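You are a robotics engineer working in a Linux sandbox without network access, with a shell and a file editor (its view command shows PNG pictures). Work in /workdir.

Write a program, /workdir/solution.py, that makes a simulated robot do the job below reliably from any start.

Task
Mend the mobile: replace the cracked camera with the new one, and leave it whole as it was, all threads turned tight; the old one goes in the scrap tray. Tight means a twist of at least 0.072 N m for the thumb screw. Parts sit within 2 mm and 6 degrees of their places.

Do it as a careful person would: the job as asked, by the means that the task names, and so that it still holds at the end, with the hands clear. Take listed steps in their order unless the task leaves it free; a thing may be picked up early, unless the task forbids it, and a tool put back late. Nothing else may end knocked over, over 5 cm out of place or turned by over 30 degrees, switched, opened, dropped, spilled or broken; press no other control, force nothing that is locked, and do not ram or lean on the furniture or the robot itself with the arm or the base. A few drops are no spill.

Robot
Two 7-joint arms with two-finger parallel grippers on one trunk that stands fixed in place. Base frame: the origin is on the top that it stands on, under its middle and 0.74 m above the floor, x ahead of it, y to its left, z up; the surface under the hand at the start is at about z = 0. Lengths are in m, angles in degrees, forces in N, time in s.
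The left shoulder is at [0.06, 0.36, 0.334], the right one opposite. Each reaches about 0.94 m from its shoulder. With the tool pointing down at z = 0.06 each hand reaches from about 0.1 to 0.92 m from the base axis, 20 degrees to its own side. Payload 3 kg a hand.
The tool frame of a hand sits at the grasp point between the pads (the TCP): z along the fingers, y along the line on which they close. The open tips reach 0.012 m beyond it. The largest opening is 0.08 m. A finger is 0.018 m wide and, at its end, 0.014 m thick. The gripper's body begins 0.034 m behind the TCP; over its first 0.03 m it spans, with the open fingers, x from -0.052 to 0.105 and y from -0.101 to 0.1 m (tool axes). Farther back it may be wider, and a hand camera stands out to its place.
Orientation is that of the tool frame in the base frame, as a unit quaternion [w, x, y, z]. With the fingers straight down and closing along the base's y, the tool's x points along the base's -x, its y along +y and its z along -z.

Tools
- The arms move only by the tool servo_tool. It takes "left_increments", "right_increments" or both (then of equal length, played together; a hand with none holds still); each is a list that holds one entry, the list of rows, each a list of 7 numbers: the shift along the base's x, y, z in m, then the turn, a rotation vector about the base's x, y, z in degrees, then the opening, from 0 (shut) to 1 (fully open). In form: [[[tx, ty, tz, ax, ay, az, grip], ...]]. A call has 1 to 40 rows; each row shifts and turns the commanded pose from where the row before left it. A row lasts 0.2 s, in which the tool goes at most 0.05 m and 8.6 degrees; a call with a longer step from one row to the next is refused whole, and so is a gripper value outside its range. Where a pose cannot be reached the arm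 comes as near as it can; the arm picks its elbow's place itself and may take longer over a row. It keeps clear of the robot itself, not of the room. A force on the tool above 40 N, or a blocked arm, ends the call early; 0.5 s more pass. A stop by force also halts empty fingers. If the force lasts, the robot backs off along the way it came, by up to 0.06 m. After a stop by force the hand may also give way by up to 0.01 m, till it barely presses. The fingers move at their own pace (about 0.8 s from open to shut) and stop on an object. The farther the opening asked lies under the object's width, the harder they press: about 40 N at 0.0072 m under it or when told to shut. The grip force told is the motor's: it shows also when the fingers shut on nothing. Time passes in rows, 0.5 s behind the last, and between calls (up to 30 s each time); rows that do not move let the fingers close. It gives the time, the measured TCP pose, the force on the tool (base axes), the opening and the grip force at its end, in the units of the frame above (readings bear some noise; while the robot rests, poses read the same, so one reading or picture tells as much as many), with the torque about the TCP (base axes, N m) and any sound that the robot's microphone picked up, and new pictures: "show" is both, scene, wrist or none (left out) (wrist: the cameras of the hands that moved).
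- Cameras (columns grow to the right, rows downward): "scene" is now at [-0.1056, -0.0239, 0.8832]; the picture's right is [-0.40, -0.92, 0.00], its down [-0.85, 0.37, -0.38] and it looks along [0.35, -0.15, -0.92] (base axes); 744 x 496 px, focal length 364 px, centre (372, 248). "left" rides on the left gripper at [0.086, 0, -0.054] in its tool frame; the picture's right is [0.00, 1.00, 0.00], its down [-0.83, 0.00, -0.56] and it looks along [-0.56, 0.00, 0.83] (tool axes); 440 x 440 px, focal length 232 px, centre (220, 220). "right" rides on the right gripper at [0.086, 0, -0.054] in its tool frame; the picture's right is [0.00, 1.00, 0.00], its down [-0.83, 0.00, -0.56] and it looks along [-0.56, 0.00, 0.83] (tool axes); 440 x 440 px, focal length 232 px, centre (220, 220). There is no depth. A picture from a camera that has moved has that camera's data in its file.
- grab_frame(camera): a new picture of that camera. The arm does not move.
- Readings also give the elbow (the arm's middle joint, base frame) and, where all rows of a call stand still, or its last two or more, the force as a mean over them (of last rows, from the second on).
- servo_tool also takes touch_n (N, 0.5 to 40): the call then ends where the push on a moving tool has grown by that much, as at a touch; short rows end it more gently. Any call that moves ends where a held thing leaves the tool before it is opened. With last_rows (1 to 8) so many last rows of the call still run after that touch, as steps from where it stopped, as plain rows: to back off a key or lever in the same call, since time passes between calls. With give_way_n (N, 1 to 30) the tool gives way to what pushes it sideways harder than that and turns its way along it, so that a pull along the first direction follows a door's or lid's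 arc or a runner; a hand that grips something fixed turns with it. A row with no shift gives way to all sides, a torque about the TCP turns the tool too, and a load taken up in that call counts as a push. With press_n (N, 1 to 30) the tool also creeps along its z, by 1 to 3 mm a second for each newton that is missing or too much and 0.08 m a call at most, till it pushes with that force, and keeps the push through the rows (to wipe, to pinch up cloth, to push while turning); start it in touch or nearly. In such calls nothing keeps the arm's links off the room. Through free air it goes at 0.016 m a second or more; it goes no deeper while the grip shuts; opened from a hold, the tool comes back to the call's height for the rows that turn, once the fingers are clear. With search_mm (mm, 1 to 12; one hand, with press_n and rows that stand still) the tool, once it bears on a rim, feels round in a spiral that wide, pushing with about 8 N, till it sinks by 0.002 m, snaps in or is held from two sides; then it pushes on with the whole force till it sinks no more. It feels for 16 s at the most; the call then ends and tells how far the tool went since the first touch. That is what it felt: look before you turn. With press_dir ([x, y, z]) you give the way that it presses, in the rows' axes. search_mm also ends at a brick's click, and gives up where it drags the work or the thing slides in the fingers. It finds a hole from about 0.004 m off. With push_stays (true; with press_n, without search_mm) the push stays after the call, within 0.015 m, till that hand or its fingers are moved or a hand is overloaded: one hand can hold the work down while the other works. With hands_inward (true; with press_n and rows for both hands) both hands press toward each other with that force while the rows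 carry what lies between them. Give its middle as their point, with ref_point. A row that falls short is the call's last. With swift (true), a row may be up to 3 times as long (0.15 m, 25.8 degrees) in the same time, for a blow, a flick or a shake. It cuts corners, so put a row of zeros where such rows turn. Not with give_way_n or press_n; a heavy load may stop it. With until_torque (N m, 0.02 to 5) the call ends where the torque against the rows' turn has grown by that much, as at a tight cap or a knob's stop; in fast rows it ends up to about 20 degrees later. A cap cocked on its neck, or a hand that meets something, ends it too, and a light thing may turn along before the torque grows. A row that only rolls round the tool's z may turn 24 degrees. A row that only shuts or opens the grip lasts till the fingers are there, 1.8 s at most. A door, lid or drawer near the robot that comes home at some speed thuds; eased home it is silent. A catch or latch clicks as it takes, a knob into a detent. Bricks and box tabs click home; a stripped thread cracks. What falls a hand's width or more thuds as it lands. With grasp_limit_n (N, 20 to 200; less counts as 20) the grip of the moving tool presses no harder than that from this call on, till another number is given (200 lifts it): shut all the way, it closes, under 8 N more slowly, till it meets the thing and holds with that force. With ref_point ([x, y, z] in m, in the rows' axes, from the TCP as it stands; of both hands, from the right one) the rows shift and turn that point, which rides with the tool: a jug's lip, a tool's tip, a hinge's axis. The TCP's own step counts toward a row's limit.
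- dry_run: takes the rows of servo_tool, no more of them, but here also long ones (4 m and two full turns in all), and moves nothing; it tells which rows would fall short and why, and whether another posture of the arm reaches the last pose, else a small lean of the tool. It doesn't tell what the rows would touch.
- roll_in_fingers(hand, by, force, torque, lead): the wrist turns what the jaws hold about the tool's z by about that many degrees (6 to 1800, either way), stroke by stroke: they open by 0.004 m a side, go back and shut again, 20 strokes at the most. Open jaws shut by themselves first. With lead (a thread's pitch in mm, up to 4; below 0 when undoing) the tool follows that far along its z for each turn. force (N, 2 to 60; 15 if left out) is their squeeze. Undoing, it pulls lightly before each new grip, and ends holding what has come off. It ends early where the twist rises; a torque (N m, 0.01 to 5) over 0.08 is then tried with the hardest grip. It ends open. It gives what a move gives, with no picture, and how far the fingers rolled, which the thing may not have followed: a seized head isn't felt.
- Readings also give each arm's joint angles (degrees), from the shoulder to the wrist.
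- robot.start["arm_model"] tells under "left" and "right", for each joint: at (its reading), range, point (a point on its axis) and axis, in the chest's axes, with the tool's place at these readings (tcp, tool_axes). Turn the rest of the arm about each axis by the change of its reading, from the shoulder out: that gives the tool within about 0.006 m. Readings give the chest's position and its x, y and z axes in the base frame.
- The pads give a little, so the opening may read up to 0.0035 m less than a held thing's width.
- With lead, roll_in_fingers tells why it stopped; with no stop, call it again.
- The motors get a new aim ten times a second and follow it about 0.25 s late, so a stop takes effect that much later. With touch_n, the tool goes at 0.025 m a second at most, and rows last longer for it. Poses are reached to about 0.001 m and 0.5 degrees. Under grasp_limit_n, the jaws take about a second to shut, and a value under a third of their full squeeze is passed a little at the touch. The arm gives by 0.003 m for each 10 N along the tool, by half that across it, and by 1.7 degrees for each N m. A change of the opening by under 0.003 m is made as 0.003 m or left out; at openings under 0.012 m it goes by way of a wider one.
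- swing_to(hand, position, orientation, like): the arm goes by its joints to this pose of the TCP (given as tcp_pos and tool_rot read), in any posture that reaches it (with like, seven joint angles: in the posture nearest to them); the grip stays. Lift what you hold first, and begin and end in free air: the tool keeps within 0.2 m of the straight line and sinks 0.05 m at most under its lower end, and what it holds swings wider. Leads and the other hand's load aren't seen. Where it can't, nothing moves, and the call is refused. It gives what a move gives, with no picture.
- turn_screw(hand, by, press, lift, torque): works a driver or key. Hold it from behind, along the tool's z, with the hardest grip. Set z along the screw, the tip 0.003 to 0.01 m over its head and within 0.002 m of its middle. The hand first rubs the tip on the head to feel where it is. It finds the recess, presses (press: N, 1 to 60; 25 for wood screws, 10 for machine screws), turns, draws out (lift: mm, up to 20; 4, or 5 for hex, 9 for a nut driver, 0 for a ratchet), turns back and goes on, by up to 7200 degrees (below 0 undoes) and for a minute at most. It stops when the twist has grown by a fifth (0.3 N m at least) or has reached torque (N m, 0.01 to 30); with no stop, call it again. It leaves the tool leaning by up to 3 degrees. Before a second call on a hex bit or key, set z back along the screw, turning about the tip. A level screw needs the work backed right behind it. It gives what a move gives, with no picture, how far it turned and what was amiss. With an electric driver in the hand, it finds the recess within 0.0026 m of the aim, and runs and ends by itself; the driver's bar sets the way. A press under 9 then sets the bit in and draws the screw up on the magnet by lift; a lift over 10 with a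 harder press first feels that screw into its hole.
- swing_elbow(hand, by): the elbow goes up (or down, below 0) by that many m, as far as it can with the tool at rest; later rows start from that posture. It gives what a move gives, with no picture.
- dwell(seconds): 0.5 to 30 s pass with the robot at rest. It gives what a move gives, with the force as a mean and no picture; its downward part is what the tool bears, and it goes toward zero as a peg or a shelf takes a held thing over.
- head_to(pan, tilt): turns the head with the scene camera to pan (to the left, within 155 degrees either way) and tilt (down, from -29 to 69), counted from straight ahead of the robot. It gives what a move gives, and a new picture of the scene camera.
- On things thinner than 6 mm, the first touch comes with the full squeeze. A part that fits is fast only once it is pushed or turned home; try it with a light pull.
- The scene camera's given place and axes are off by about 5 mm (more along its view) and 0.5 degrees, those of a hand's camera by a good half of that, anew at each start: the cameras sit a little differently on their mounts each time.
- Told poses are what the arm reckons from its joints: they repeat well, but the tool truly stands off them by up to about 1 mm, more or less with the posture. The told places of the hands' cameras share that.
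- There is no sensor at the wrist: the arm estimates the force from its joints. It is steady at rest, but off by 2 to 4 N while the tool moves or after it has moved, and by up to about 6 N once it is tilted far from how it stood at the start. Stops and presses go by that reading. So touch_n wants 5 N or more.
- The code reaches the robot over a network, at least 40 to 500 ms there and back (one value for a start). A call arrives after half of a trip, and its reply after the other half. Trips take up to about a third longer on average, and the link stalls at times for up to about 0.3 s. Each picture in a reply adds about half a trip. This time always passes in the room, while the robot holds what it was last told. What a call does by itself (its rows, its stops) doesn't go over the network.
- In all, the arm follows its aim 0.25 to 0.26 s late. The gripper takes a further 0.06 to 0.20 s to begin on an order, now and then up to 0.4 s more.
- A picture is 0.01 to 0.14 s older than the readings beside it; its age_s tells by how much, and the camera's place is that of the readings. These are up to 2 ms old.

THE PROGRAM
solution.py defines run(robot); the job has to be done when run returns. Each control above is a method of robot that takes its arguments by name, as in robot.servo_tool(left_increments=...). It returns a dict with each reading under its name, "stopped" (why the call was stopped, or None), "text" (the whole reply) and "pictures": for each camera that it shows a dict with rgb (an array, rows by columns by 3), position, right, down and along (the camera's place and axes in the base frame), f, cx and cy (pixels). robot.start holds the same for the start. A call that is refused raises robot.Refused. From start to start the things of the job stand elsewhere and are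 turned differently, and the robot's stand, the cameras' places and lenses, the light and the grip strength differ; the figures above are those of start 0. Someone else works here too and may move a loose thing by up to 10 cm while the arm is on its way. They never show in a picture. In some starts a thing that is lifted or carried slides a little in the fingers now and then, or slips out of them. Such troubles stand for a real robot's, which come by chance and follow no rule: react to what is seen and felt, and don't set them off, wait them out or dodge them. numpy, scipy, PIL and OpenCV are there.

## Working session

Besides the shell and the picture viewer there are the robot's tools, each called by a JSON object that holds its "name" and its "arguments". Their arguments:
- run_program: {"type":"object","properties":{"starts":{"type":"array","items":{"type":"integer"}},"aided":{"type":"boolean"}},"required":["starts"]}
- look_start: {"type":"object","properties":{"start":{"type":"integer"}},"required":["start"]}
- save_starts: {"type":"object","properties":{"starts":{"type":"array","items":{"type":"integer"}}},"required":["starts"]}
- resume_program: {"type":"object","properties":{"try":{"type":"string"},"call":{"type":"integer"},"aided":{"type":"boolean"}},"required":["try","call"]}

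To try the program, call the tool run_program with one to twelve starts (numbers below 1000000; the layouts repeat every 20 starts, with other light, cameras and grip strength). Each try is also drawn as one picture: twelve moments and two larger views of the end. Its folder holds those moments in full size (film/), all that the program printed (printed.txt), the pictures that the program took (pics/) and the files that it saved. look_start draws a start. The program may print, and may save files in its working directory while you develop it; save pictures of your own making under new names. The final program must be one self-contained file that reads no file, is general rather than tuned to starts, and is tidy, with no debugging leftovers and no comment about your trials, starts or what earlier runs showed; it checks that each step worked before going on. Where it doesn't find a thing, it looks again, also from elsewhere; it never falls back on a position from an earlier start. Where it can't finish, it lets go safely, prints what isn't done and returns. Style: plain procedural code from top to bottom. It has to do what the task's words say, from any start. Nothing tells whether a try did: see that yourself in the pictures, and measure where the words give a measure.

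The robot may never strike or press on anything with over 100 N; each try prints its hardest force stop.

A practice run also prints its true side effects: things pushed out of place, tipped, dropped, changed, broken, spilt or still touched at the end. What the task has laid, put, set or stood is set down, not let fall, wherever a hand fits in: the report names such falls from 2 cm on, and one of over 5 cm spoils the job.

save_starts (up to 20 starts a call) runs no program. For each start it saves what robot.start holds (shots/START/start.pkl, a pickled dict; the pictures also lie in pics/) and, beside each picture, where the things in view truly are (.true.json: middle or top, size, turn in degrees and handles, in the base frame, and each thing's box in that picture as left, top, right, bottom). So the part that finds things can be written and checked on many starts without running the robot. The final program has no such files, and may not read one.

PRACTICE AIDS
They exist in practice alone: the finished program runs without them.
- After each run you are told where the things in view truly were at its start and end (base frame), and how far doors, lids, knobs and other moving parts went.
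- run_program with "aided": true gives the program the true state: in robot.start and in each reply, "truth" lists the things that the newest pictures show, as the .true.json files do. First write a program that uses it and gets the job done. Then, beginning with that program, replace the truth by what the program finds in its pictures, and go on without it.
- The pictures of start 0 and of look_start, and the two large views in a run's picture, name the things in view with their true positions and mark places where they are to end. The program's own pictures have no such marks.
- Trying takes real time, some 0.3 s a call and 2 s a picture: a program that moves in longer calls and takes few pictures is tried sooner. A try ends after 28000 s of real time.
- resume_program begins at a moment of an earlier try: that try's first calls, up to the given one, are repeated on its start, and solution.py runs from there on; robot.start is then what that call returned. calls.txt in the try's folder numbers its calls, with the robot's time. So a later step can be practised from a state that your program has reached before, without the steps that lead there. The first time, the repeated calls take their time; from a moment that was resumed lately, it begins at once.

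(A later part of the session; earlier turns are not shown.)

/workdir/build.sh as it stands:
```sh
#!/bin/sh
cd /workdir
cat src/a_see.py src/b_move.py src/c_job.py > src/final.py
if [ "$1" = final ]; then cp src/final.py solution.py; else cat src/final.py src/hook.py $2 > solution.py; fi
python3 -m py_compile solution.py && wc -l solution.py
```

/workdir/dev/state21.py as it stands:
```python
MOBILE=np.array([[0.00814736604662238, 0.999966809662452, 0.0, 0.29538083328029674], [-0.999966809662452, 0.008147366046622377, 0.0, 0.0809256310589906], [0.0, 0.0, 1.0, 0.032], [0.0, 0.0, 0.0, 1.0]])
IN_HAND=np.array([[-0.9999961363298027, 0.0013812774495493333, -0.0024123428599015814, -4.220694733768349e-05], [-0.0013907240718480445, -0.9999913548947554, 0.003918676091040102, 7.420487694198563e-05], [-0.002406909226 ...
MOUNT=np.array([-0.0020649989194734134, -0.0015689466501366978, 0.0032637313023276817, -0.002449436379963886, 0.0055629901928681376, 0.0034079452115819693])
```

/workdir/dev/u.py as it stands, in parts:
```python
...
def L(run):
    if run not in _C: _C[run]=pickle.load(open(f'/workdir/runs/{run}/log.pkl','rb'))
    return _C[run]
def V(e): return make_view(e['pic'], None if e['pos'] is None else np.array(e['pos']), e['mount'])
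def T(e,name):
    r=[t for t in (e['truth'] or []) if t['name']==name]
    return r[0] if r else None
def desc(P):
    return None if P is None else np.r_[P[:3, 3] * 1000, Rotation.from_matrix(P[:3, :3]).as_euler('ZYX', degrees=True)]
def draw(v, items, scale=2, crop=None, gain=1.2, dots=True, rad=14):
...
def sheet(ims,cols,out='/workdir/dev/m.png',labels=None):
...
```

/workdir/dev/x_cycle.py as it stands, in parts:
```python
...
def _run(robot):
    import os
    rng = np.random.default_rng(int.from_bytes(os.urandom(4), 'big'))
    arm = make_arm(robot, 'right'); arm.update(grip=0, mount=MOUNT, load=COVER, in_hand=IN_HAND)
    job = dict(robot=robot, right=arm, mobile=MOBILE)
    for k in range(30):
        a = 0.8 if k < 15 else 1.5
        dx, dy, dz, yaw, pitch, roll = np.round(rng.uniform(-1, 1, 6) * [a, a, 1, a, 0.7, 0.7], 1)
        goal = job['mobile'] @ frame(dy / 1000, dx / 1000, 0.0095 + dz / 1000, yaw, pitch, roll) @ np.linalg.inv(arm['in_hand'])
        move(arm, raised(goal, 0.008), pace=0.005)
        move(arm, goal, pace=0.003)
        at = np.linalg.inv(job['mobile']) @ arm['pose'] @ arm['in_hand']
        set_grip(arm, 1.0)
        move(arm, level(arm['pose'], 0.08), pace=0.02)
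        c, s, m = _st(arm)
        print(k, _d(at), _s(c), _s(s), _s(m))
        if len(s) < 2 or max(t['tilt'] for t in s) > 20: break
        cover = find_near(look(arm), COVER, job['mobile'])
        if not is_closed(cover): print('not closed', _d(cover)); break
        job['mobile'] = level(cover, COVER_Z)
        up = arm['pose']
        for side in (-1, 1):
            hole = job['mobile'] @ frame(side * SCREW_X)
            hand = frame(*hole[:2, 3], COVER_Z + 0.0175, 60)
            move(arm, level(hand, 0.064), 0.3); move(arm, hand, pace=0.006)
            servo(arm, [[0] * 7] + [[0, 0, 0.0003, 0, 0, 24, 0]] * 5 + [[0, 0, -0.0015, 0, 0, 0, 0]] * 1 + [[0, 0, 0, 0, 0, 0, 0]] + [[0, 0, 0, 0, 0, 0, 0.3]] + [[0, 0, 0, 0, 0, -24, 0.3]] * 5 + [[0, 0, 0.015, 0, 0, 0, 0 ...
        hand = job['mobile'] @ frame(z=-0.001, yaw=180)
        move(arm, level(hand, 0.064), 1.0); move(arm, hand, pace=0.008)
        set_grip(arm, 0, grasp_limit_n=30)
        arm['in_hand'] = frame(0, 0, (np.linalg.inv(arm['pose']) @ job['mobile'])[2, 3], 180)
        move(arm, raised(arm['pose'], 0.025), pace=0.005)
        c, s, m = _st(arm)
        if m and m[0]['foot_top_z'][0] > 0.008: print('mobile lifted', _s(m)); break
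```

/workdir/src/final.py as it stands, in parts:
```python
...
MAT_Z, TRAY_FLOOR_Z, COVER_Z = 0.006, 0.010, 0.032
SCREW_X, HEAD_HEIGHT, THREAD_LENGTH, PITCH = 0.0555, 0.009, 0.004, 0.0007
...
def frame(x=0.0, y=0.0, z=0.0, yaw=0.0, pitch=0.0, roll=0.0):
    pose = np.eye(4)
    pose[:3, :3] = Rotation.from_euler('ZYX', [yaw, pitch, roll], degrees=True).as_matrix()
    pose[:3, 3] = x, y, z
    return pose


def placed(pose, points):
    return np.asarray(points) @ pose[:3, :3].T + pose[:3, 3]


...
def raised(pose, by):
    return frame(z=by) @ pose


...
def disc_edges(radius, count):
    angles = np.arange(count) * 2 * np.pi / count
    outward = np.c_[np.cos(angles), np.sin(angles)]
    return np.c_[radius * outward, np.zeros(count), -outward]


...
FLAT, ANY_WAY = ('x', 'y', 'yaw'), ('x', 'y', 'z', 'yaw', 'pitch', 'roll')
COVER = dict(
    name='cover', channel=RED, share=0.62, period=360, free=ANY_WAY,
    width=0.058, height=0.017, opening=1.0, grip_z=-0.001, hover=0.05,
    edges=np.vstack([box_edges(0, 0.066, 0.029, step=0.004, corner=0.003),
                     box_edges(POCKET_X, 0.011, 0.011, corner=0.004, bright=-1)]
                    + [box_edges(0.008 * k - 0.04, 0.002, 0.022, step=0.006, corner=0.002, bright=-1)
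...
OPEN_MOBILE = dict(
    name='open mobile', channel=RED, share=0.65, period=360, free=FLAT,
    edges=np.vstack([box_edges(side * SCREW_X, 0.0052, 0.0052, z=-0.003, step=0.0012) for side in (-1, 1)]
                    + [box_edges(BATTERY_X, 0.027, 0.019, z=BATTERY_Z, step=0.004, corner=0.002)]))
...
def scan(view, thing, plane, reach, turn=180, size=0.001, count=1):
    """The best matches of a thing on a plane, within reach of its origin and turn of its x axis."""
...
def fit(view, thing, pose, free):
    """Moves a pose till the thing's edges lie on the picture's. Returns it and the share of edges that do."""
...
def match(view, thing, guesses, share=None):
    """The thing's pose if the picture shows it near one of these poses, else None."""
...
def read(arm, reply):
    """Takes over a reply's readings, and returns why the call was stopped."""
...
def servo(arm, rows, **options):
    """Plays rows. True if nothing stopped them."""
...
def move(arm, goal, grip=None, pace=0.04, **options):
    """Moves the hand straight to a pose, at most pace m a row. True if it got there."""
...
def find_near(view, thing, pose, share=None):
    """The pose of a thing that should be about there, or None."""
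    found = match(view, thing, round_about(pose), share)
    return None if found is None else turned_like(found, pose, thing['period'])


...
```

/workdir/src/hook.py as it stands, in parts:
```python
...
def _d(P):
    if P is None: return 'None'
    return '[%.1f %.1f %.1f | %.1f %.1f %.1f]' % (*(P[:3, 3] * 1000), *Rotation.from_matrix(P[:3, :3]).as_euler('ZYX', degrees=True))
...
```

{"name": "resume_program", "arguments": {"try": "020_start21", "call": 224, "aided": true}}

```text
start 21: the program ran to its end; ended at 429 s after 34 calls; force stops 0; side effects: rp screw1 is still touched; picture: runs/033_start21/film.png
truly, at the start (base frame, m): new camera middle [0.162, -0.102, 0.013], turned -5.0 degrees; yellow back cover middle [0.295, 0.08, 0.023], turned -90.0 degrees; scrap top [0.254, -0.112, 0.01], turned -114.0 degrees; rugged mobile leaflet middle [0.578, 0.106, 0.133], turned -89.0 degrees; scrap tray middle [0.254, -0.112, 0.017], turned -114.0 degrees; teal work mat middle [0.31, 0.08, 0.008], turned -90.0 degrees; rugged mobile middle [0.295, 0.08, 0.018], turned -90.0 degrees
truly, at the end (base frame, m): yellow back cover middle [0.295, 0.08, 0.024], turned -89.0 degrees; thumb screw middle [0.294, 0.136, 0.037], turned 104.0 degrees; thumb screw middle [0.295, 0.025, 0.039], turned 162.0 degrees; cracked camera middle [0.253, -0.113, 0.017], turned -24.0 degrees; scrap top [0.254, -0.112, 0.01], turned -113.0 degrees; rugged mobile middle [0.295, 0.081, 0.018], turned -89.0 degrees; teal work mat middle [0.31, 0.08, 0.008], turned -90.0 degrees; scrap tray middle [0.254, -0.112, 0.017], turned -113.0 degrees; rugged mobile leaflet middle [0.578, 0.106, 0.133], turned -89.0 degrees
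dropped [295.5 80.8 79.9 | 90.5 0.2 0.1] 0.0795 [1.7, -0.6, 0.5] [0.05, 0.26, -0.11] [(295, 80, 32, -89, 0)] [(295, 25, 45, 101, 0), (295, 136, 45, 104, 0)] [(295, 81, 29, -90, 0)]
gripped [296.1 25.3 49.4 | 0.2 0.0 -0.1] 0.0143 [-0.5, 0.0, -0.5] [-0.08, 0.35, -0.1] [(295, 80, 32, -89, 0)] [(295, 25, 45, 102, 0)] [(295, 81, 29, -90, 0)]
ccw60 [295.8 24.8 49.4 | 60.1 -0.1 -0.2] 0.0143 [0.6, -2.2, -0.5] [0.19, 0.53, -0.15] [(295, 80, 32, -89, 0)] [(296, 25, 45, 103, 0)] [(295, 81, 29, -89, 0)]
ccw60 [295.9 25.1 49.5 | 120.0 0.1 -0.1] 0.0139 [0.5, -0.9, 0.8] [-0.03, 0.45, 0.05] [(295, 80, 32, -89, 0)] [(296, 25, 45, 103, 0)] [(295, 81, 29, -89, 0)]
ccw60 [295.4 25.0 49.8 | -179.9 -0.1 -0.2] 0.0143 [-1.0, 0.7, 3.1] [-0.18, 0.38, -0.37] [(295, 80, 32, -89, 0)] [(296, 25, 45, 103, 0)] [(295, 81, 29, -89, 0)]
lift [295.5 24.6 51.4 | -179.9 -0.1 -0.0] 0.0143 [0.7, 1.6, -2.1] [-0.1, 0.44, -0.34] [(295, 80, 34, -89, 1)] [(296, 25, 47, 103, 1)] [(295, 80, 31, -89, 1)]
down [295.5 25.0 49.8 | -179.9 -0.1 -0.2] 0.0143 [1.3, 0.4, 1.4] [-0.07, 0.45, -0.18] [(295, 80, 32, -89, 0)] [(296, 25, 45, 103, 0)] [(295, 81, 29, -89, 0)]
cw120 [295.9 25.5 49.7 | 60.1 -0.2 0.0] 0.0143 [1.1, -0.7, -0.2] [0.13, 0.29, -0.28] [(295, 80, 32, -90, 0)] [(295, 25, 45, -17, 0)] [(295, 80, 29, -90, 0)]
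ccw180 [295.8 25.0 49.7 | -119.8 -0.1 0.2] 0.0143 [-0.1, -0.4, 0.8] [0.18, 0.15, -0.2] [(295, 80, 32, -89, 0)] [(295, 25, 45, 162, 0)] [(295, 81, 29, -89, 0)]
lift [295.7 25.2 52.3 | -119.8 -0.1 0.2] 0.0143 [1.6, -0.9, 0.5] [0.19, 0.21, -0.16] [(295, 80, 32, -89, 0)] [(295, 25, 48, 162, 0), (294, 136, 45, 104, 0)] [(295, 81, 29, -89, 0)]
```

```bash
cd /workdir; python3 - <<'E'
s=open('dev/x_cycle.py').read()
a=s.index("            servo(arm, [[0] * 7]"); b=s.index("\n",a)
s=s[:a]+"            servo(arm, [[0] * 7] + [[0, 0, 0, 0, 0, -24, 0]] * 4 + [[0, 0, 0, 0, 0, 0, 0]] + [[0, 0, 0.0001, 0, 0, 24, 0]] * 7 + [[0, 0, 0, 0, 0, 0, 0]] + [[0, 0, 0, 0, 0, 0, 0.3]] + [[0, 0, 0, 0, 0, -24, 0.3]] * 3 + [[0, 0, 0.015, 0, 0, 0, 0.3]], grasp_limit_n=20)"+s[b:]
open('dev/x_cycle.py','w').write(s)
E
cat dev/state21.py dev/x_cycle.py > dev/x.py; ./build.sh hook dev/x.py
```

```text
1085 solution.py
```

{"name": "resume_program", "arguments": {"try": "020_start21", "call": 224, "aided": true}}

```text
start 21: the program ran to its end; ended at 427 s after 23 calls; force stops 0; side effects: none; picture: runs/034_start21/film.png
truly, at the start (base frame, m): new camera middle [0.162, -0.102, 0.013], turned -5.0 degrees; yellow back cover middle [0.295, 0.08, 0.023], turned -90.0 degrees; scrap top [0.254, -0.112, 0.01], turned -114.0 degrees; rugged mobile leaflet middle [0.578, 0.106, 0.133], turned -89.0 degrees; scrap tray middle [0.254, -0.112, 0.017], turned -114.0 degrees; teal work mat middle [0.31, 0.08, 0.008], turned -90.0 degrees; rugged mobile middle [0.295, 0.08, 0.018], turned -90.0 degrees
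truly, at the end (base frame, m): yellow back cover middle [0.294, 0.08, 0.024], turned -90.0 degrees; thumb screw middle [0.295, 0.136, 0.037], turned -180.0 degrees; thumb screw middle [0.302, 0.031, 0.039], turned 135.0 degrees; cracked camera middle [0.253, -0.113, 0.017], turned -24.0 degrees; scrap top [0.254, -0.112, 0.01], turned -113.0 degrees; rugged mobile middle [0.295, 0.08, 0.018], turned -90.0 degrees; teal work mat middle [0.31, 0.08, 0.008], turned -90.0 degrees; scrap tray middle [0.254, -0.112, 0.017], turned -113.0 degrees; rugged mobile leaflet middle [0.578, 0.106, 0.133], turned -89.0 degrees
0 [1.3 -0.1 9.4 | 0.3 -0.7 -0.3] [(295, 81, 32, -90, 0)] [(295, 25, 45, 97, 0), (294, 136, 45, 107, 0)] [(295, 81, 29, -90, 0)]
1 [1.0 -0.9 8.7 | -0.5 -0.2 -0.2] [(294, 80, 32, -90, 0)] [(302, 31, 50, 135, 90), (295, 136, 45, -180, 0)] [(295, 80, 29, -90, 0)]
```

```bash
cd /workdir; head -14 runs/034_start21/printed.txt | cut -c1-200
```

```text
0 [1.3 -0.1 9.4 | 0.3 -0.7 -0.3] [(295, 81, 32, -90, 0)] [(295, 25, 45, 97, 0), (294, 136, 45, 107, 0)] [(295, 81, 29, -90, 0)]
1 [1.0 -0.9 8.7 | -0.5 -0.2 -0.2] [(294, 80, 32, -90, 0)] [(302, 31, 50, 135, 90), (295, 136, 45, -180, 0)] [(295, 80, 29, -90, 0)]
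```

```bash
cd /workdir; python3 - <<'E'
s=open('dev/x_cycle.py').read()
a=s.index("        a = 0.8 if"); b=s.index("        at = np.linalg.inv")
s=s[:a]+"""        dx, dy = np.round(rng.uniform(-1, 1, 2) * 0.3, 1)
        goal = job['mobile'] @ frame(dy / 1000, dx / 1000, 0.0085)
        move(arm, raised(goal, 0.006) @ np.linalg.inv(arm['in_hand']), pace=0.005)
        ends = [[SCREW_X, 0, -0.008], [-SCREW_X, 0, -0.008]]
        for n in range(15):
            move(arm, goal @ np.linalg.inv(arm['in_hand']), pace=0.003)
            off = placed(arm['pose'] @ arm['in_hand'], ends) - placed(goal, ends)
            if np.linalg.norm(off[:, :2], axis=1).max() < 0.00035 and abs(off[:, 2]).max() < 0.001: break
"""+s[b:]
s=s.replace("print(k, _d(at)","print(k, n, _d(at)")
open('dev/x_cycle.py','w').write(s)
E
cat dev/state21.py dev/x_cycle.py > dev/x.py; ./build.sh hook dev/x.py
```

```text
1088 solution.py
```

{"name": "resume_program", "arguments": {"try": "020_start21", "call": 224, "aided": true}}

```text
start 21: the program ran to its end; ended at 1380 s after 684 calls; force stops 3, the hardest at 43 N; side effects: none; picture: runs/035_start21/film.png
truly, at the start (base frame, m): new camera middle [0.162, -0.102, 0.013], turned -5.0 degrees; yellow back cover middle [0.295, 0.08, 0.023], turned -90.0 degrees; scrap top [0.254, -0.112, 0.01], turned -114.0 degrees; rugged mobile leaflet middle [0.578, 0.106, 0.133], turned -89.0 degrees; scrap tray middle [0.254, -0.112, 0.017], turned -114.0 degrees; teal work mat middle [0.31, 0.08, 0.008], turned -90.0 degrees; rugged mobile middle [0.295, 0.08, 0.018], turned -90.0 degrees
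truly, at the end (base frame, m): yellow back cover middle [0.296, 0.08, 0.024], turned -90.0 degrees; thumb screw middle [0.296, 0.136, 0.037], turned -57.0 degrees; thumb screw middle [0.298, 0.005, 0.015], turned 48.0 degrees; cracked camera middle [0.253, -0.113, 0.017], turned -24.0 degrees; scrap top [0.254, -0.112, 0.01], turned -113.0 degrees; rugged mobile middle [0.296, 0.08, 0.018], turned -90.0 degrees; teal work mat middle [0.31, 0.08, 0.008], turned -90.0 degrees; scrap tray middle [0.254, -0.112, 0.017], turned -113.0 degrees; rugged mobile leaflet middle [0.578, 0.106, 0.133], turned -89.0 degrees
0 [0.3 -0.3 9.1 | 0.0 0.0 0.0] [(295, 81, 32, -90, 0)] [(295, 25, 45, 73, 0), (295, 136, 45, 112, 0)] [(295, 81, 29, -90, 0)]
11 3 [-0.2 -0.1 8.6 | 0.0 0.1 0.1] [(295, 81, 32, -90, 0)] [(295, 25, 45, 145, 0), (295, 136, 45, -175, 0)] [(295, 81, 29, -90, 0)]
12 0 [0.2 -0.1 7.8 | 0.1 -0.2 0.3] [(295, 81, 32, -90, 0)] [(295, 25, 45, -142, 0), (295, 136, 45, -102, 0)] [(295, 81, 29, -90, 0)]
13 2 [-0.4 0.3 8.6 | -0.1 -0.1 -0.1] [(295, 81, 32, -90, 0)] [(295, 25, 45, -65, 0), (295, 136, 45, -41, 0)] [(295, 80, 29, -90, 0)]
14 2 [-0.1 0.5 8.2 | -0.1 0.0 0.2] [(295, 81, 32, -89, 0)] [(295, 25, 45, 8, 0), (294, 136, 45, 32, 0)] [(295, 81, 29, -89, 0)]
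15 5 [-0.1 -0.4 8.6 | 0.1 0.3 0.0] [(295, 81, 32, -89, 0)] [(295, 25, 45, 80, 0), (294, 136, 45, 102, 0)] [(295, 81, 29, -90, 0)]
16 14 [-1.4 1.3 13.0 | 0.1 0.2 0.0] [(295, 80, 32, -90, 0)] [(295, 25, 45, 153, 0), (295, 136, 45, 172, 0)] [(295, 80, 29, -90, 0)]
17 2 [0.1 -0.1 8.4 | -0.1 -0.2 -0.2] [(295, 80, 32, -90, 0)] [(295, 25, 45, -135, 0), (294, 136, 45, -112, 0)] [(295, 80, 29, -90, 0)]
18 1 [-0.1 -0.3 8.4 | -0.2 0.0 0.0] [(295, 81, 32, -90, 0)] [(295, 25, 45, -56, 0), (295, 136, 45, -38, 0)] [(295, 81, 29, -90, 0)]
19 14 [0.1 0.6 8.8 | -0.2 -0.0 0.2] [(295, 80, 32, -89, 0)] [(296, 24, 45, 28, 0), (295, 135, 45, 34, 0)] [(295, 80, 29, -90, 0)]
20 14 [0.8 0.0 9.0 | -0.1 0.1 -0.2] [(295, 80, 32, -89, 0)] [(296, 24, 45, 102, 0), (295, 135, 45, 106, 0)] [(295, 80, 29, -89, 0)]
21 1 [0.0 0.4 9.0 | -0.0 0.0 0.0] [(295, 81, 32, -90, 0)] [(295, 25, 45, 175, 0), (294, 136, 45, 180, 0)] [(295, 81, 29, -89, 0)]
22 1 [-0.3 0.1 7.7 | 0.1 -0.0 0.2] [(295, 81, 32, -90, 0)] [(295, 25, 45, -113, 0), (295, 136, 45, -105, 0)] [(295, 81, 29, -90, 0)]
23 14 [-0.4 -0.7 8.6 | -0.3 -0.1 0.1] [(295, 80, 32, -91, 0)] [(295, 25, 45, -24, 0), (296, 136, 45, -32, 0)] [(295, 80, 29, -91, 0)]
24 11 [-0.1 -0.1 8.4 | -0.2 0.0 0.0] [(296, 80, 32, -90, 0)] [(296, 25, 45, 51, 0), (296, 136, 45, 10, 0)] [(296, 80, 29, -90, 0)]
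25 14 [0.4 0.4 8.2 | 0.1 -0.1 -0.1] [(296, 80, 32, -90, 0)] [(296, 24, 45, 124, 0), (296, 135, 45, 74, 0)] [(296, 79, 29, -90, 0)]
26 6 [-0.3 -0.1 8.4 | -0.1 -0.2 0.4] [(296, 80, 32, -90, 0)] [(296, 24, 45, -162, 0), (296, 135, 45, 147, 0)] [(296, 80, 29, -90, 0)]
27 8 [0.3 -0.1 8.5 | 0.1 0.2 -0.0] [(296, 80, 32, -90, 0)] [(295, 24, 45, -92, 0), (296, 135, 45, -144, 0)] [(296, 80, 29, -90, 0)]
28 14 [1.1 -0.1 8.8 | -0.4 0.1 0.1] [(296, 80, 32, -90, 0)] [(298, 5, 23, 48, 180), (296, 136, 45, -57, 0)] [(296, 80, 29, -90, 0)]
```

```bash
cd /workdir; head -14 runs/035_start21/printed.txt | cut -c1-200
```

```text
0 7 [-0.0 -0.3 8.5 | 0.0 0.1 -0.1] [(295, 81, 32, -90, 0)] [(295, 25, 45, 97, 0), (294, 136, 45, 105, 0)] [(295, 81, 29, -90, 0)]
1 14 [0.3 0.3 9.0 | -0.3 -0.4 0.1] [(295, 80, 32, -89, 0)] [(295, 25, 45, 169, 0), (294, 136, 45, 177, 0)] [(295, 81, 29, -89, 0)]
2 2 [-0.0 -0.1 8.2 | 0.1 0.0 0.0] [(295, 80, 32, -89, 0)] [(296, 24, 45, -110, 0), (294, 135, 45, -110, 0)] [(295, 80, 29, -89, 0)]
3 13 [-0.1 0.4 8.1 | 0.1 -0.2 0.3] [(294, 80, 32, -90, 0)] [(294, 25, 45, -44, 0), (295, 136, 45, -44, 0)] [(295, 80, 29, -90, 0)]
4 1 [0.2 0.2 9.1 | 0.1 -0.3 0.2] [(294, 80, 32, -90, 0)] [(294, 25, 45, 22, 0), (295, 136, 45, 33, 0)] [(295, 81, 29, -90, 0)]
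5 1 [0.2 0.3 8.8 | -0.0 0.2 0.1] [(294, 80, 32, -90, 0)] [(294, 25, 45, 95, 0), (294, 136, 45, 105, 0)] [(294, 81, 29, -90, 0)]
6 7 [0.4 0.4 8.2 | -0.1 0.4 -0.2] [(295, 81, 32, -90, 0)] [(294, 25, 45, 143, 0), (294, 136, 45, -175, 0)] [(294, 81, 29, -90, 0)]
7 1 [0.2 -0.2 9.0 | -0.3 0.0 0.3] [(294, 81, 32, -90, 0)] [(294, 25, 45, -145, 0), (294, 136, 45, -94, 0)] [(294, 81, 29, -90, 0)]
8 2 [-0.1 -0.1 8.5 | -0.1 0.1 -0.1] [(294, 81, 32, -90, 0)] [(295, 25, 45, -74, 0), (294, 136, 45, -32, 0)] [(294, 81, 29, -90, 0)]
9 1 [-0.0 -0.1 8.8 | 0.1 0.1 -0.1] [(295, 81, 32, -89, 0)] [(295, 25, 45, -3, 0), (294, 136, 45, 40, 0)] [(295, 81, 29, -90, 0)]
10 0 [0.3 -0.3 9.1 | 0.0 0.0 0.0] [(295, 81, 32, -90, 0)] [(295, 25, 45, 73, 0), (295, 136, 45, 112, 0)] [(295, 81, 29, -90, 0)]
11 3 [-0.2 -0.1 8.6 | 0.0 0.1 0.1] [(295, 81, 32, -90, 0)] [(295, 25, 45, 145, 0), (295, 136, 45, -175, 0)] [(295, 81, 29, -90, 0)]
12 0 [0.2 -0.1 7.8 | 0.1 -0.2 0.3] [(295, 81, 32, -90, 0)] [(295, 25, 45, -142, 0), (295, 136, 45, -102, 0)] [(295, 81, 29, -90, 0)]
13 2 [-0.4 0.3 8.6 | -0.1 -0.1 -0.1] [(295, 81, 32, -90, 0)] [(295, 25, 45, -65, 0), (295, 136, 45, -41, 0)] [(295, 80, 29, -90, 0)]
```

```bash
cd /workdir; ls runs | tail -5; grep '!!' runs/035_start21/trace.txt | cut -c1-330; grep -n -B12 -A6 'N\b.*above\|force on the tool.*40\|over' runs/035_start21/trace.txt | head -0; awk '/!!/{print NR; exit}' runs/035_start21/trace.txt
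```

```text
031_start21
032_start21
033_start21
034_start21
035_start21
 918.6   #348 move r [0.2943, 0.0809, 0.0563] w 0.0489 F [0.3, -0.9, -0.6] J [60, 23, 2, 137, -2, 20, -27] !! stopped in row 6 (right hand): the held thing left the tool; the commanded pose is now the measured one
 924.2   #354 move r [0.2957, 0.0819, 0.0446] w 0.0 F [-0.6, 0.5, 6.5] J [59, 25, 2, 136, -2, 19, -27] !! stopped in row 2 (right hand): the force on the tool passed its limit at 43 N (the readings are from after the stop); the commanded pose is now the measured one
 928.3   #358 move r [0.2958, 0.0822, 0.0447] w 0.0 F [0.9, 1.1, 4.0] J [59, 25, 2, 136, -3, 19, -26] !! stopped in row 2 (right hand): the force on the tool passed its limit at 41 N (the readings are from after the stop); the commanded pose is now the measured one
 932.4   #362 move r [0.2962, 0.0825, 0.0447] w 0.0 F [-0.8, -1.3, 10.9] J [59, 25, 2, 136, -3, 19, -26] !! stopped in row 2 (right hand): the force on the tool passed its limit at 42 N (the readings are from after the stop); the commanded pose is now the measured one
301
```

```bash
cd /workdir; python3 - <<'E'
import re
rows=[]
for l in open('runs/035_start21/trace.txt'):
    m=re.search(r'#(\d+) (\S*) r \[([^\]]*)\] w ([\d.]+).* J (\[[^\]]*\])',l)
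    if m:
        p=[float(x)*1000 for x in m[3].split(',')]
        rows.append((int(m[1]),m[2],p,float(m[4]),m[5]))
seq=[];out=[]
for n,w,p,wd,J in rows:
    if w=='move' and 0.056<wd<0.059 and 38<p[2]<48: seq.append(p)
    elif seq: out.append(seq); seq=[]
for s in out:
    if len(s)>11:
        print('x',' '.join('%4.1f'%(p[0]-290) for p in s)); print('y',' '.join('%4.1f'%(p[1]-75) for p in s)); print('z',' '.join('%4.1f'%(p[2]-35) for p in s)); print()
E
```

```text
x  5.3  5.2  5.2  5.3  4.9  4.8  5.9  5.6  5.6  4.5  5.4  5.3  5.4  5.7  5.3  5.4
y  5.6  4.9  5.8  6.0  4.8  6.4  4.9  5.4  6.6  5.2  5.4  5.2  6.0  6.1  5.3  5.6
z 10.5  4.1  5.0  4.8  4.5  4.1  5.0  4.6  4.3  4.8  4.7  4.4  5.3  3.7  5.2  5.1

x  6.1  6.2  6.5  5.3  6.6  6.6  5.6  6.3  6.5  5.1  6.7  5.4  6.8  5.5  6.2
y  4.9  5.3  5.5  4.2  5.1  5.2  5.3  4.1  5.0  5.2  4.1  5.2  5.2  4.9  4.8
z 10.4  4.6  4.3  5.1  4.6  4.4  4.7  4.6  4.1  5.0  4.8  4.3  4.2  5.2  4.2

x  5.7  5.7  7.2  4.6  6.3  5.6  6.3  6.4  5.5  5.6  6.5  5.4  6.7  5.3  5.3  6.4
y  6.3  6.1  4.9  6.0  6.3  5.7  5.1  5.9  6.0  5.7  5.8  6.2  5.9  5.6  5.6  5.6
z 10.2  4.7  3.7  4.3  4.2  3.9  4.4  4.4  4.0  3.7  4.7  4.4  4.6  4.0  3.7  4.5

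x  6.0  5.4  5.6  5.4  5.4  5.9  5.9  5.9  5.1  6.4  5.0  5.3  6.3  5.0  6.0  5.7
y  5.1  4.1  4.9  4.9  5.1  4.6  4.6  4.7  4.7  4.7  5.0  4.8  4.6  4.7  5.9  3.9
z 11.4  4.2  5.2  5.0  4.8  4.8  5.6  5.4  5.2  4.7  4.5  5.4  4.9  4.9  4.6  5.5

x  5.2  5.1  6.3  4.8  6.0  5.5  5.4  4.9  5.0  5.9  5.1  5.9  5.4  4.9  5.9  4.9
y  6.2  4.6  6.1  6.3  5.1  6.5  4.8  6.0  6.0  4.7  6.9  5.5  5.3  5.4  5.8  6.0
z 10.0  4.8  4.8  4.2  5.0  4.9  4.5  4.8  5.0  4.6  4.4  5.2  3.9  4.8  5.1  4.8

x  5.7  5.8  5.8  5.4  6.5  4.9  6.0  6.0  6.0  4.6  6.3  6.0  5.8
y  5.9  4.9  6.6  5.0  5.4  5.1  6.4  5.4  5.5  6.5  4.9  5.7  5.6
z 10.2  4.4  4.6  4.7  3.9  4.9  3.9  4.3  4.2  4.9  4.8  4.4  4.3

x  6.2  6.2  6.2  5.9  6.0  6.1  6.5  6.6  5.6  6.8  5.6  6.9  5.7  6.0  6.1  6.5
y  5.3  5.4  5.4  4.3  5.1  5.1  5.1  5.0  5.2  5.1  4.8  6.5  4.2  4.7  5.8  4.5
z 11.8  5.3  5.1  4.9  4.8  5.6  5.4  5.3  4.9  5.6  5.0  5.1  5.0  5.3  5.5  4.9

x  6.6  6.7  6.6  6.6  5.5  6.9  7.3  5.8  5.7  7.1  6.3  6.1  6.3  6.2  7.4  6.1
y  5.3  4.3  4.2  5.5  4.6  4.6  5.0  4.6  4.7  5.9  4.2  4.2  5.2  5.0  5.2  3.9
z 10.5  4.8  4.6  4.1  5.3  5.2  3.8  4.5  5.6  4.4  4.6  4.3  5.5  4.1  5.0  5.0
```

```bash
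cd /workdir; cat > dev/t10.py <<'E'
exec(open('/workdir/dev/u.py').read())
POSTS=dict(OPEN_MOBILE, edges=OPEN_MOBILE['edges'][abs(OPEN_MOBILE['edges'][:,0])>0.05])
for run in sys.argv[1:]:
    l=L(run)
    for i,e in enumerate(l):
        m=T(e,'rugged mobile'); c=T(e,'yellow back cover')
        if e['hand']=='-' or m is None or (c and abs(c['centre'][1]-m['centre'][1])<0.1): continue
        if np.hypot(e['H'][0,3]-m['centre'][0],e['H'][1,3]-m['centre'][1])>0.06: continue
        v=V(e); g=frame(*m['centre'][:2],COVER_Z,m['yaw'])
        p,s=fit(v,OPEN_MOBILE,scan(v,OPEN_MOBILE,g,0.004,4)[0][1],FLAT)
        q,t=fit(v,POSTS,p,FLAT)
        r,u=fit(v,OPEN_MOBILE,p,FLAT+('z',))
        print(run,i,e['hand'][0],'hand',desc(np.linalg.inv(g)@e['H'])[:4].round(),'all',desc(p)[[0,1,3]],'%.2f'%s,'posts',desc(q)[[0,1,3]],'%.2f'%t,'z free',desc(r)[:3],m['centre'][:2])
E
python3 dev/t10.py 020_start21 016_start29 016_start38
```

```text
020_start21 18 l hand [ 34.   1.  98. -15.] all [294.43  81.02 -89.04] 0.98 posts [294.5   81.04 -89.03] 1.00 z free [294.36  80.98  31.59] [0.295, 0.081]
020_start21 20 l hand [31.  1. 38.  1.] all [294.43  80.95 -89.04] 0.81 posts [294.51  80.93 -89.04] 1.00 z free [294.42  80.92  31.83] [0.295, 0.081]
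020_start21 21 l hand [33.  0. 35.  1.] all [294.39  81.21 -89.04] 0.77 posts [294.47  81.37 -89.07] 0.88 z free [294.37  81.19  31.75] [0.295, 0.081]
020_start21 25 l hand [ 4. 11. 98.  0.] all [294.83  81.03 -88.98] 0.92 posts [294.9   81.04 -88.99] 1.00 z free [294.77  80.73  31.31] [0.295, 0.081]
020_start21 26 l hand [ 4. 12. 98. 80.] all [295.12  80.97 -88.96] 0.77 posts [295.23  80.98 -88.98] 1.00 z free [295.15  80.97  31.94] [0.295, 0.081]
020_start21 32 l hand [31.  1. 58.  0.] all [294.79  81.03 -88.95] 0.93 posts [294.89  81.06 -88.91] 1.00 z free [294.76  80.98  31.59] [0.295, 0.081]
020_start21 35 l hand [ 33.   0.  98. -15.] all [294.77  81.16 -88.96] 0.97 posts [294.83  81.18 -88.94] 1.00 z free [294.67  81.1   31.42] [0.295, 0.081]
020_start21 36 l hand [31.  1. 58.  1.] all [294.74  81.04 -88.87] 0.90 posts [294.84  81.03 -88.89] 1.00 z free [294.74  81.01  31.82] [0.295, 0.081]
020_start21 37 l hand [30.  1. 39.  1.] all [294.62  81.29 -88.94] 0.85 posts [294.74  81.31 -88.9 ] 1.00 z free [294.61  81.26  31.79] [0.295, 0.081]
020_start21 38 l hand [33.  0. 35.  1.] all [294.76  81.15 -88.91] 0.87 posts [294.86  81.18 -88.94] 1.00 z free [294.75  81.14  31.73] [0.295, 0.081]
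020_start21 39 r hand [ -30.   -0.   58. -179.] all [295.38  80.93 -89.53] 0.75 posts [295.46  80.96 -89.58] 0.93 z free [295.33  80.82  31.08] [0.295, 0.081]
016_start29 19 l hand [33. -0. 34. -0.] all [294.82 -19.43 -90.11] 0.82 posts [294.82 -19.63 -90.12] 1.00 z free [294.84 -19.47  31.13] [0.295, -0.02]
016_start29 20 l hand [32. -1. 24. -1.] all [294.53 -19.36 -90.37] 0.48 posts [293.92 -19.65 -90.99] 0.57 z free [294.84 -19.51  30.69] [0.295, -0.02]
016_start29 31 l hand [29.  1. 53. -1.] all [294.91 -19.47 -90.03] 0.87 posts [294.95 -19.69 -90.02] 1.00 z free [294.9  -19.56  31.02] [0.295, -0.02]
016_start29 35 l hand [32. -1. 26. -1.] all [294.77 -19.33 -90.02] 0.57 posts [294.63 -19.57 -90.19] 0.54 z free [294.74 -19.43  30.94] [0.295, -0.02]
016_start29 36 l hand [31. -1. 53. -1.] all [294.64 -19.16 -90.07] 0.83 posts [294.69 -19.32 -90.06] 1.00 z free [294.65 -19.25  30.94] [0.295, -0.019]
016_start29 37 r hand [-30.   0.  53. 179.] all [295.19 -19.34 -89.36] 0.93 posts [295.22 -19.2  -89.38] 1.00 z free [295.19 -19.22  31.53] [0.295, -0.019]
016_start38 19 l hand [32. -1. 34.  0.] all [294.42  30.35 -89.59] 0.77 posts [294.37  30.29 -89.52] 0.86 z free [294.31  30.22  30.84] [0.295, 0.03]
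016_start38 20 l hand [33.  0. 25.  1.] all [294.62  30.41 -89.6 ] 0.42 posts [294.75  30.09 -89.45] 0.33 z free [294.47  30.27  30.58] [0.295, 0.03]
016_start38 27 r hand [ -31.   -1.   52. -180.] all [294.27  30.52 -89.55] 0.85 posts [294.41  30.69 -89.54] 0.99 z free [294.33  30.6   31.04] [0.295, 0.03]
016_start38 28 r hand [ -30.    0.   73. -180.] all [294.47  30.55 -89.56] 0.90 posts [294.47  30.64 -89.57] 1.00 z free [294.47  30.62  31.32] [0.295, 0.03]
016_start38 31 r hand [  33.   -1.   25. -180.] all [294.22  30.43 -89.51] 0.64 posts [294.23  30.47 -89.52] 0.99 z free [294.25  31.04  31.24] [0.295, 0.03]
016_start38 32 r hand [ -31.   -1.   53. -180.] all [294.48  30.63 -89.55] 0.92 posts [294.5   30.72 -89.55] 1.00 z free [294.5   30.68  31.37] [0.295, 0.03]
016_start38 33 r hand [  32.    0.   98. -165.] all [294.48  30.62 -89.52] 1.00 posts [294.45  30.7  -89.51] 1.00 z free [294.43  30.83  31.58] [0.295, 0.03]
016_start38 34 r hand [ -28.   -1.   53. -180.] all [294.35  30.32 -89.53] 0.94 posts [294.37  30.53 -89.54] 1.00 z free [294.38  30.44  31.17] [0.295, 0.03]
016_start38 35 r hand [  34.    1.   38. -180.] all [294.38  30.81 -89.51] 0.86 posts [294.48  30.8  -89.59] 0.96 z free [294.42  31.3   31.32] [0.295, 0.03]
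016_start38 36 r hand [  33.   -0.   35. -180.] all [294.4   30.31 -89.56] 0.85 posts [294.49  30.68 -89.5 ] 0.93 z free [294.46  31.12  31.29] [0.295, 0.03]
016_start38 37 r hand [  32.   -1.   25. -180.] all [295.12  30.78 -89.99] 0.61 posts [295.09  30.82 -89.97] 0.93 z free [295.13  31.61  30.96] [0.295, 0.03]
016_start38 38 r hand [  38.   -0.   26. -179.] all [295.35  30.7  -90.01] 0.63 posts [295.3   30.74 -89.97] 0.93 z free [295.38  31.4   30.98] [0.295, 0.03]
016_start38 39 r hand [ -27.   -2.   53. -180.] all [295.32  30.72 -89.92] 0.75 posts [295.24  31.04 -89.9 ] 0.88 z free [295.37  30.9   30.84] [0.295, 0.03]
016_start38 40 r hand [ -27.   -0.   73. -179.] all [295.31  30.4  -90.  ] 0.75 posts [295.26  30.54 -89.98] 1.00 z free [295.35  30.48  30.7 ] [0.295, 0.03]
016_start38 41 r hand [  36.    0.   98. -165.] all [295.55  30.54 -90.05] 0.96 posts [295.39  30.63 -89.95] 1.00 z free [295.48  30.88  31.35] [0.295, 0.03]
016_start38 42 r hand [-30.   0.  53. 180.] all [295.42  30.62 -90.07] 0.84 posts [295.32  30.59 -90.  ] 1.00 z free [295.44  30.48  30.67] [0.295, 0.03]
016_start38 43 r hand [  27.   -0.   26. -180.] all [295.36  31.05 -90.07] 0.81 posts [295.27  30.98 -90.02] 0.99 z free [295.39  31.49  31.4 ] [0.295, 0.03]
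016_start38 44 r hand [  35.    0.   34. -178.] all [295.38  30.69 -89.99] 0.83 posts [295.21  30.66 -89.93] 1.00 z free [295.42  31.08  31.48] [0.295, 0.03]
016_start38 45 r hand [  35.   -0.   26. -178.] all [295.47  30.91 -89.85] 0.66 posts [295.46  30.95 -89.84] 0.94 z free [295.51  31.51  31.25] [0.296, 0.03]
016_start38 46 r hand [ 37.  -1.  23. 180.] all [295.44  31.16 -89.76] 0.58 posts [295.48  31.16 -89.78] 0.89 z free [295.5   31.93  31.39] [0.296, 0.03]
016_start38 47 r hand [  42.   -1.   22. -179.] all [297.74  31.4  -92.23] 0.62 posts [297.71  31.44 -92.2 ] 0.86 z free [297.71  30.93  32.23] [0.296, 0.03]
016_start38 48 r hand [ 40.  -2.  21. 178.] all [298.7   31.32 -92.98] 0.44 posts [295.16  31.48 -89.42] 0.50 z free [298.96  32.97  31.46] [0.296, 0.03]
016_start38 49 r hand [-27.  -1.  53. 180.] all [295.62  30.88 -89.78] 0.85 posts [295.56  30.86 -89.76] 1.00 z free [295.65  30.8   30.53] [0.296, 0.03]
016_start38 50 r hand [  35.    0.   98. -165.] all [295.66  30.64 -89.83] 0.97 posts [295.57  30.7  -89.79] 1.00 z free [295.62  30.84  31.61] [0.296, 0.03]
016_start38 51 r hand [ -31.   -0.   53. -180.] all [295.65  30.6  -89.75] 0.84 posts [295.58  30.78 -89.73] 1.00 z free [295.65  30.63  31.05] [0.296, 0.03]
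016_start38 52 r hand [ 26.  -2.  26. 176.] all [295.46  30.78 -89.74] 0.86 posts [295.48  30.75 -89.73] 0.96 z free [295.45  30.8   31.97] [0.296, 0.03]
016_start38 53 r hand [ 23.  -1.  35. 176.] all [295.4   30.62 -89.78] 0.84 posts [295.41  30.59 -89.78] 1.00 z free [295.41  30.68  31.91] [0.296, 0.03]
016_start38 54 r hand [ 33.  -1.  34. 177.] all [295.43  30.85 -89.83] 0.90 posts [295.43  30.82 -89.82] 1.00 z free [295.47  31.06  31.69] [0.296, 0.03]
016_start38 55 r hand [ 32.   0.  28. 176.] all [295.38  30.68 -90.02] 0.72 posts [295.31  30.71 -89.97] 1.00 z free [295.39  30.81  31.85] [0.295, 0.03]
016_start38 56 r hand [  35.    0.   27. -179.] all [295.22  30.74 -89.86] 0.68 posts [295.21  30.92 -89.85] 0.97 z free [295.19  31.42  31.33] [0.295, 0.03]
016_start38 57 r hand [ -31.    0.   53. -180.] all [295.45  30.63 -90.02] 0.81 posts [295.32  30.67 -89.94] 1.00 z free [295.46  30.6   31.07] [0.295, 0.03]
016_start38 58 r hand [  31.    1.   98. -165.] all [295.31  30.51 -90.  ] 0.94 posts [295.21  30.58 -89.95] 1.00 z free [295.28  30.68  31.68] [0.295, 0.03]
016_start38 59 r hand [-28.   1.  52. 180.] all [295.51  30.42 -89.98] 0.81 posts [295.38  30.39 -89.92] 0.92 z free [295.51  30.41  31.99] [0.295, 0.03]
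016_start38 60 r hand [-28.   0.  74. 180.] all [295.45  30.65 -90.09] 0.79 posts [295.3   30.69 -89.97] 1.00 z free [295.45  30.69  31.84] [0.295, 0.03]
016_start38 61 r hand [ 28.  -1.  26. 180.] all [295.27  30.98 -89.98] 0.89 posts [295.17  30.96 -89.92] 0.99 z free [295.27  31.01  31.96] [0.295, 0.03]
016_start38 62 r hand [ 32.   0.  34. 180.] all [295.19  30.48 -90.02] 0.87 posts [295.11  30.47 -89.98] 0.97 z free [295.24  30.98  31.29] [0.295, 0.03]
016_start38 63 r hand [ 32.  -0.  24. 179.] all [295.    30.15 -90.01] 0.47 posts [294.99  30.19 -89.99] 0.75 z free [294.99  31.4   30.73] [0.295, 0.03]
016_start38 64 r hand [  34.    1.   26. -180.] all [295.08  30.23 -89.94] 0.66 posts [295.03  30.39 -89.92] 0.97 z free [295.05  31.15  30.95] [0.295, 0.03]
016_start38 65 r hand [-31.   1.  53. 180.] all [295.24  30.23 -90.01] 0.75 posts [295.16  30.26 -90.  ] 1.00 z free [295.27  30.14  30.88] [0.295, 0.03]
016_start38 66 r hand [-31.   0.  53. 180.] all [295.22  30.18 -90.03] 0.76 posts [295.14  30.22 -90.02] 1.00 z free [295.26  30.14  31.14] [0.295, 0.03]
```

```bash
cd /workdir; python3 - <<'E'
exec(open('/workdir/dev/u.py').read())
l=L('020_start21')
ims=[]
for i in (39,36):
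    v=V(l[i]); p=match(v,OPEN_MOBILE,[frame(.295,.081,.032,-89.5)])
    ims.append(draw(v,[(OPEN_MOBILE,p)],scale=4,crop=(90,130),rad=12))
v=V(l[44]); p=find_near(v,COVER,frame(.295,.081,.032,-89.5))
H=dict(edges=np.vstack([disc_edges(0.003,16)+[s*SCREW_X,0,0,0,0] for s in (-1,1)]))
ims.append(draw(v,[(COVER,p),(H,p)],scale=4,crop=(90,130),rad=12))
sheet(ims,3)
E
```

```text
(no output)
```

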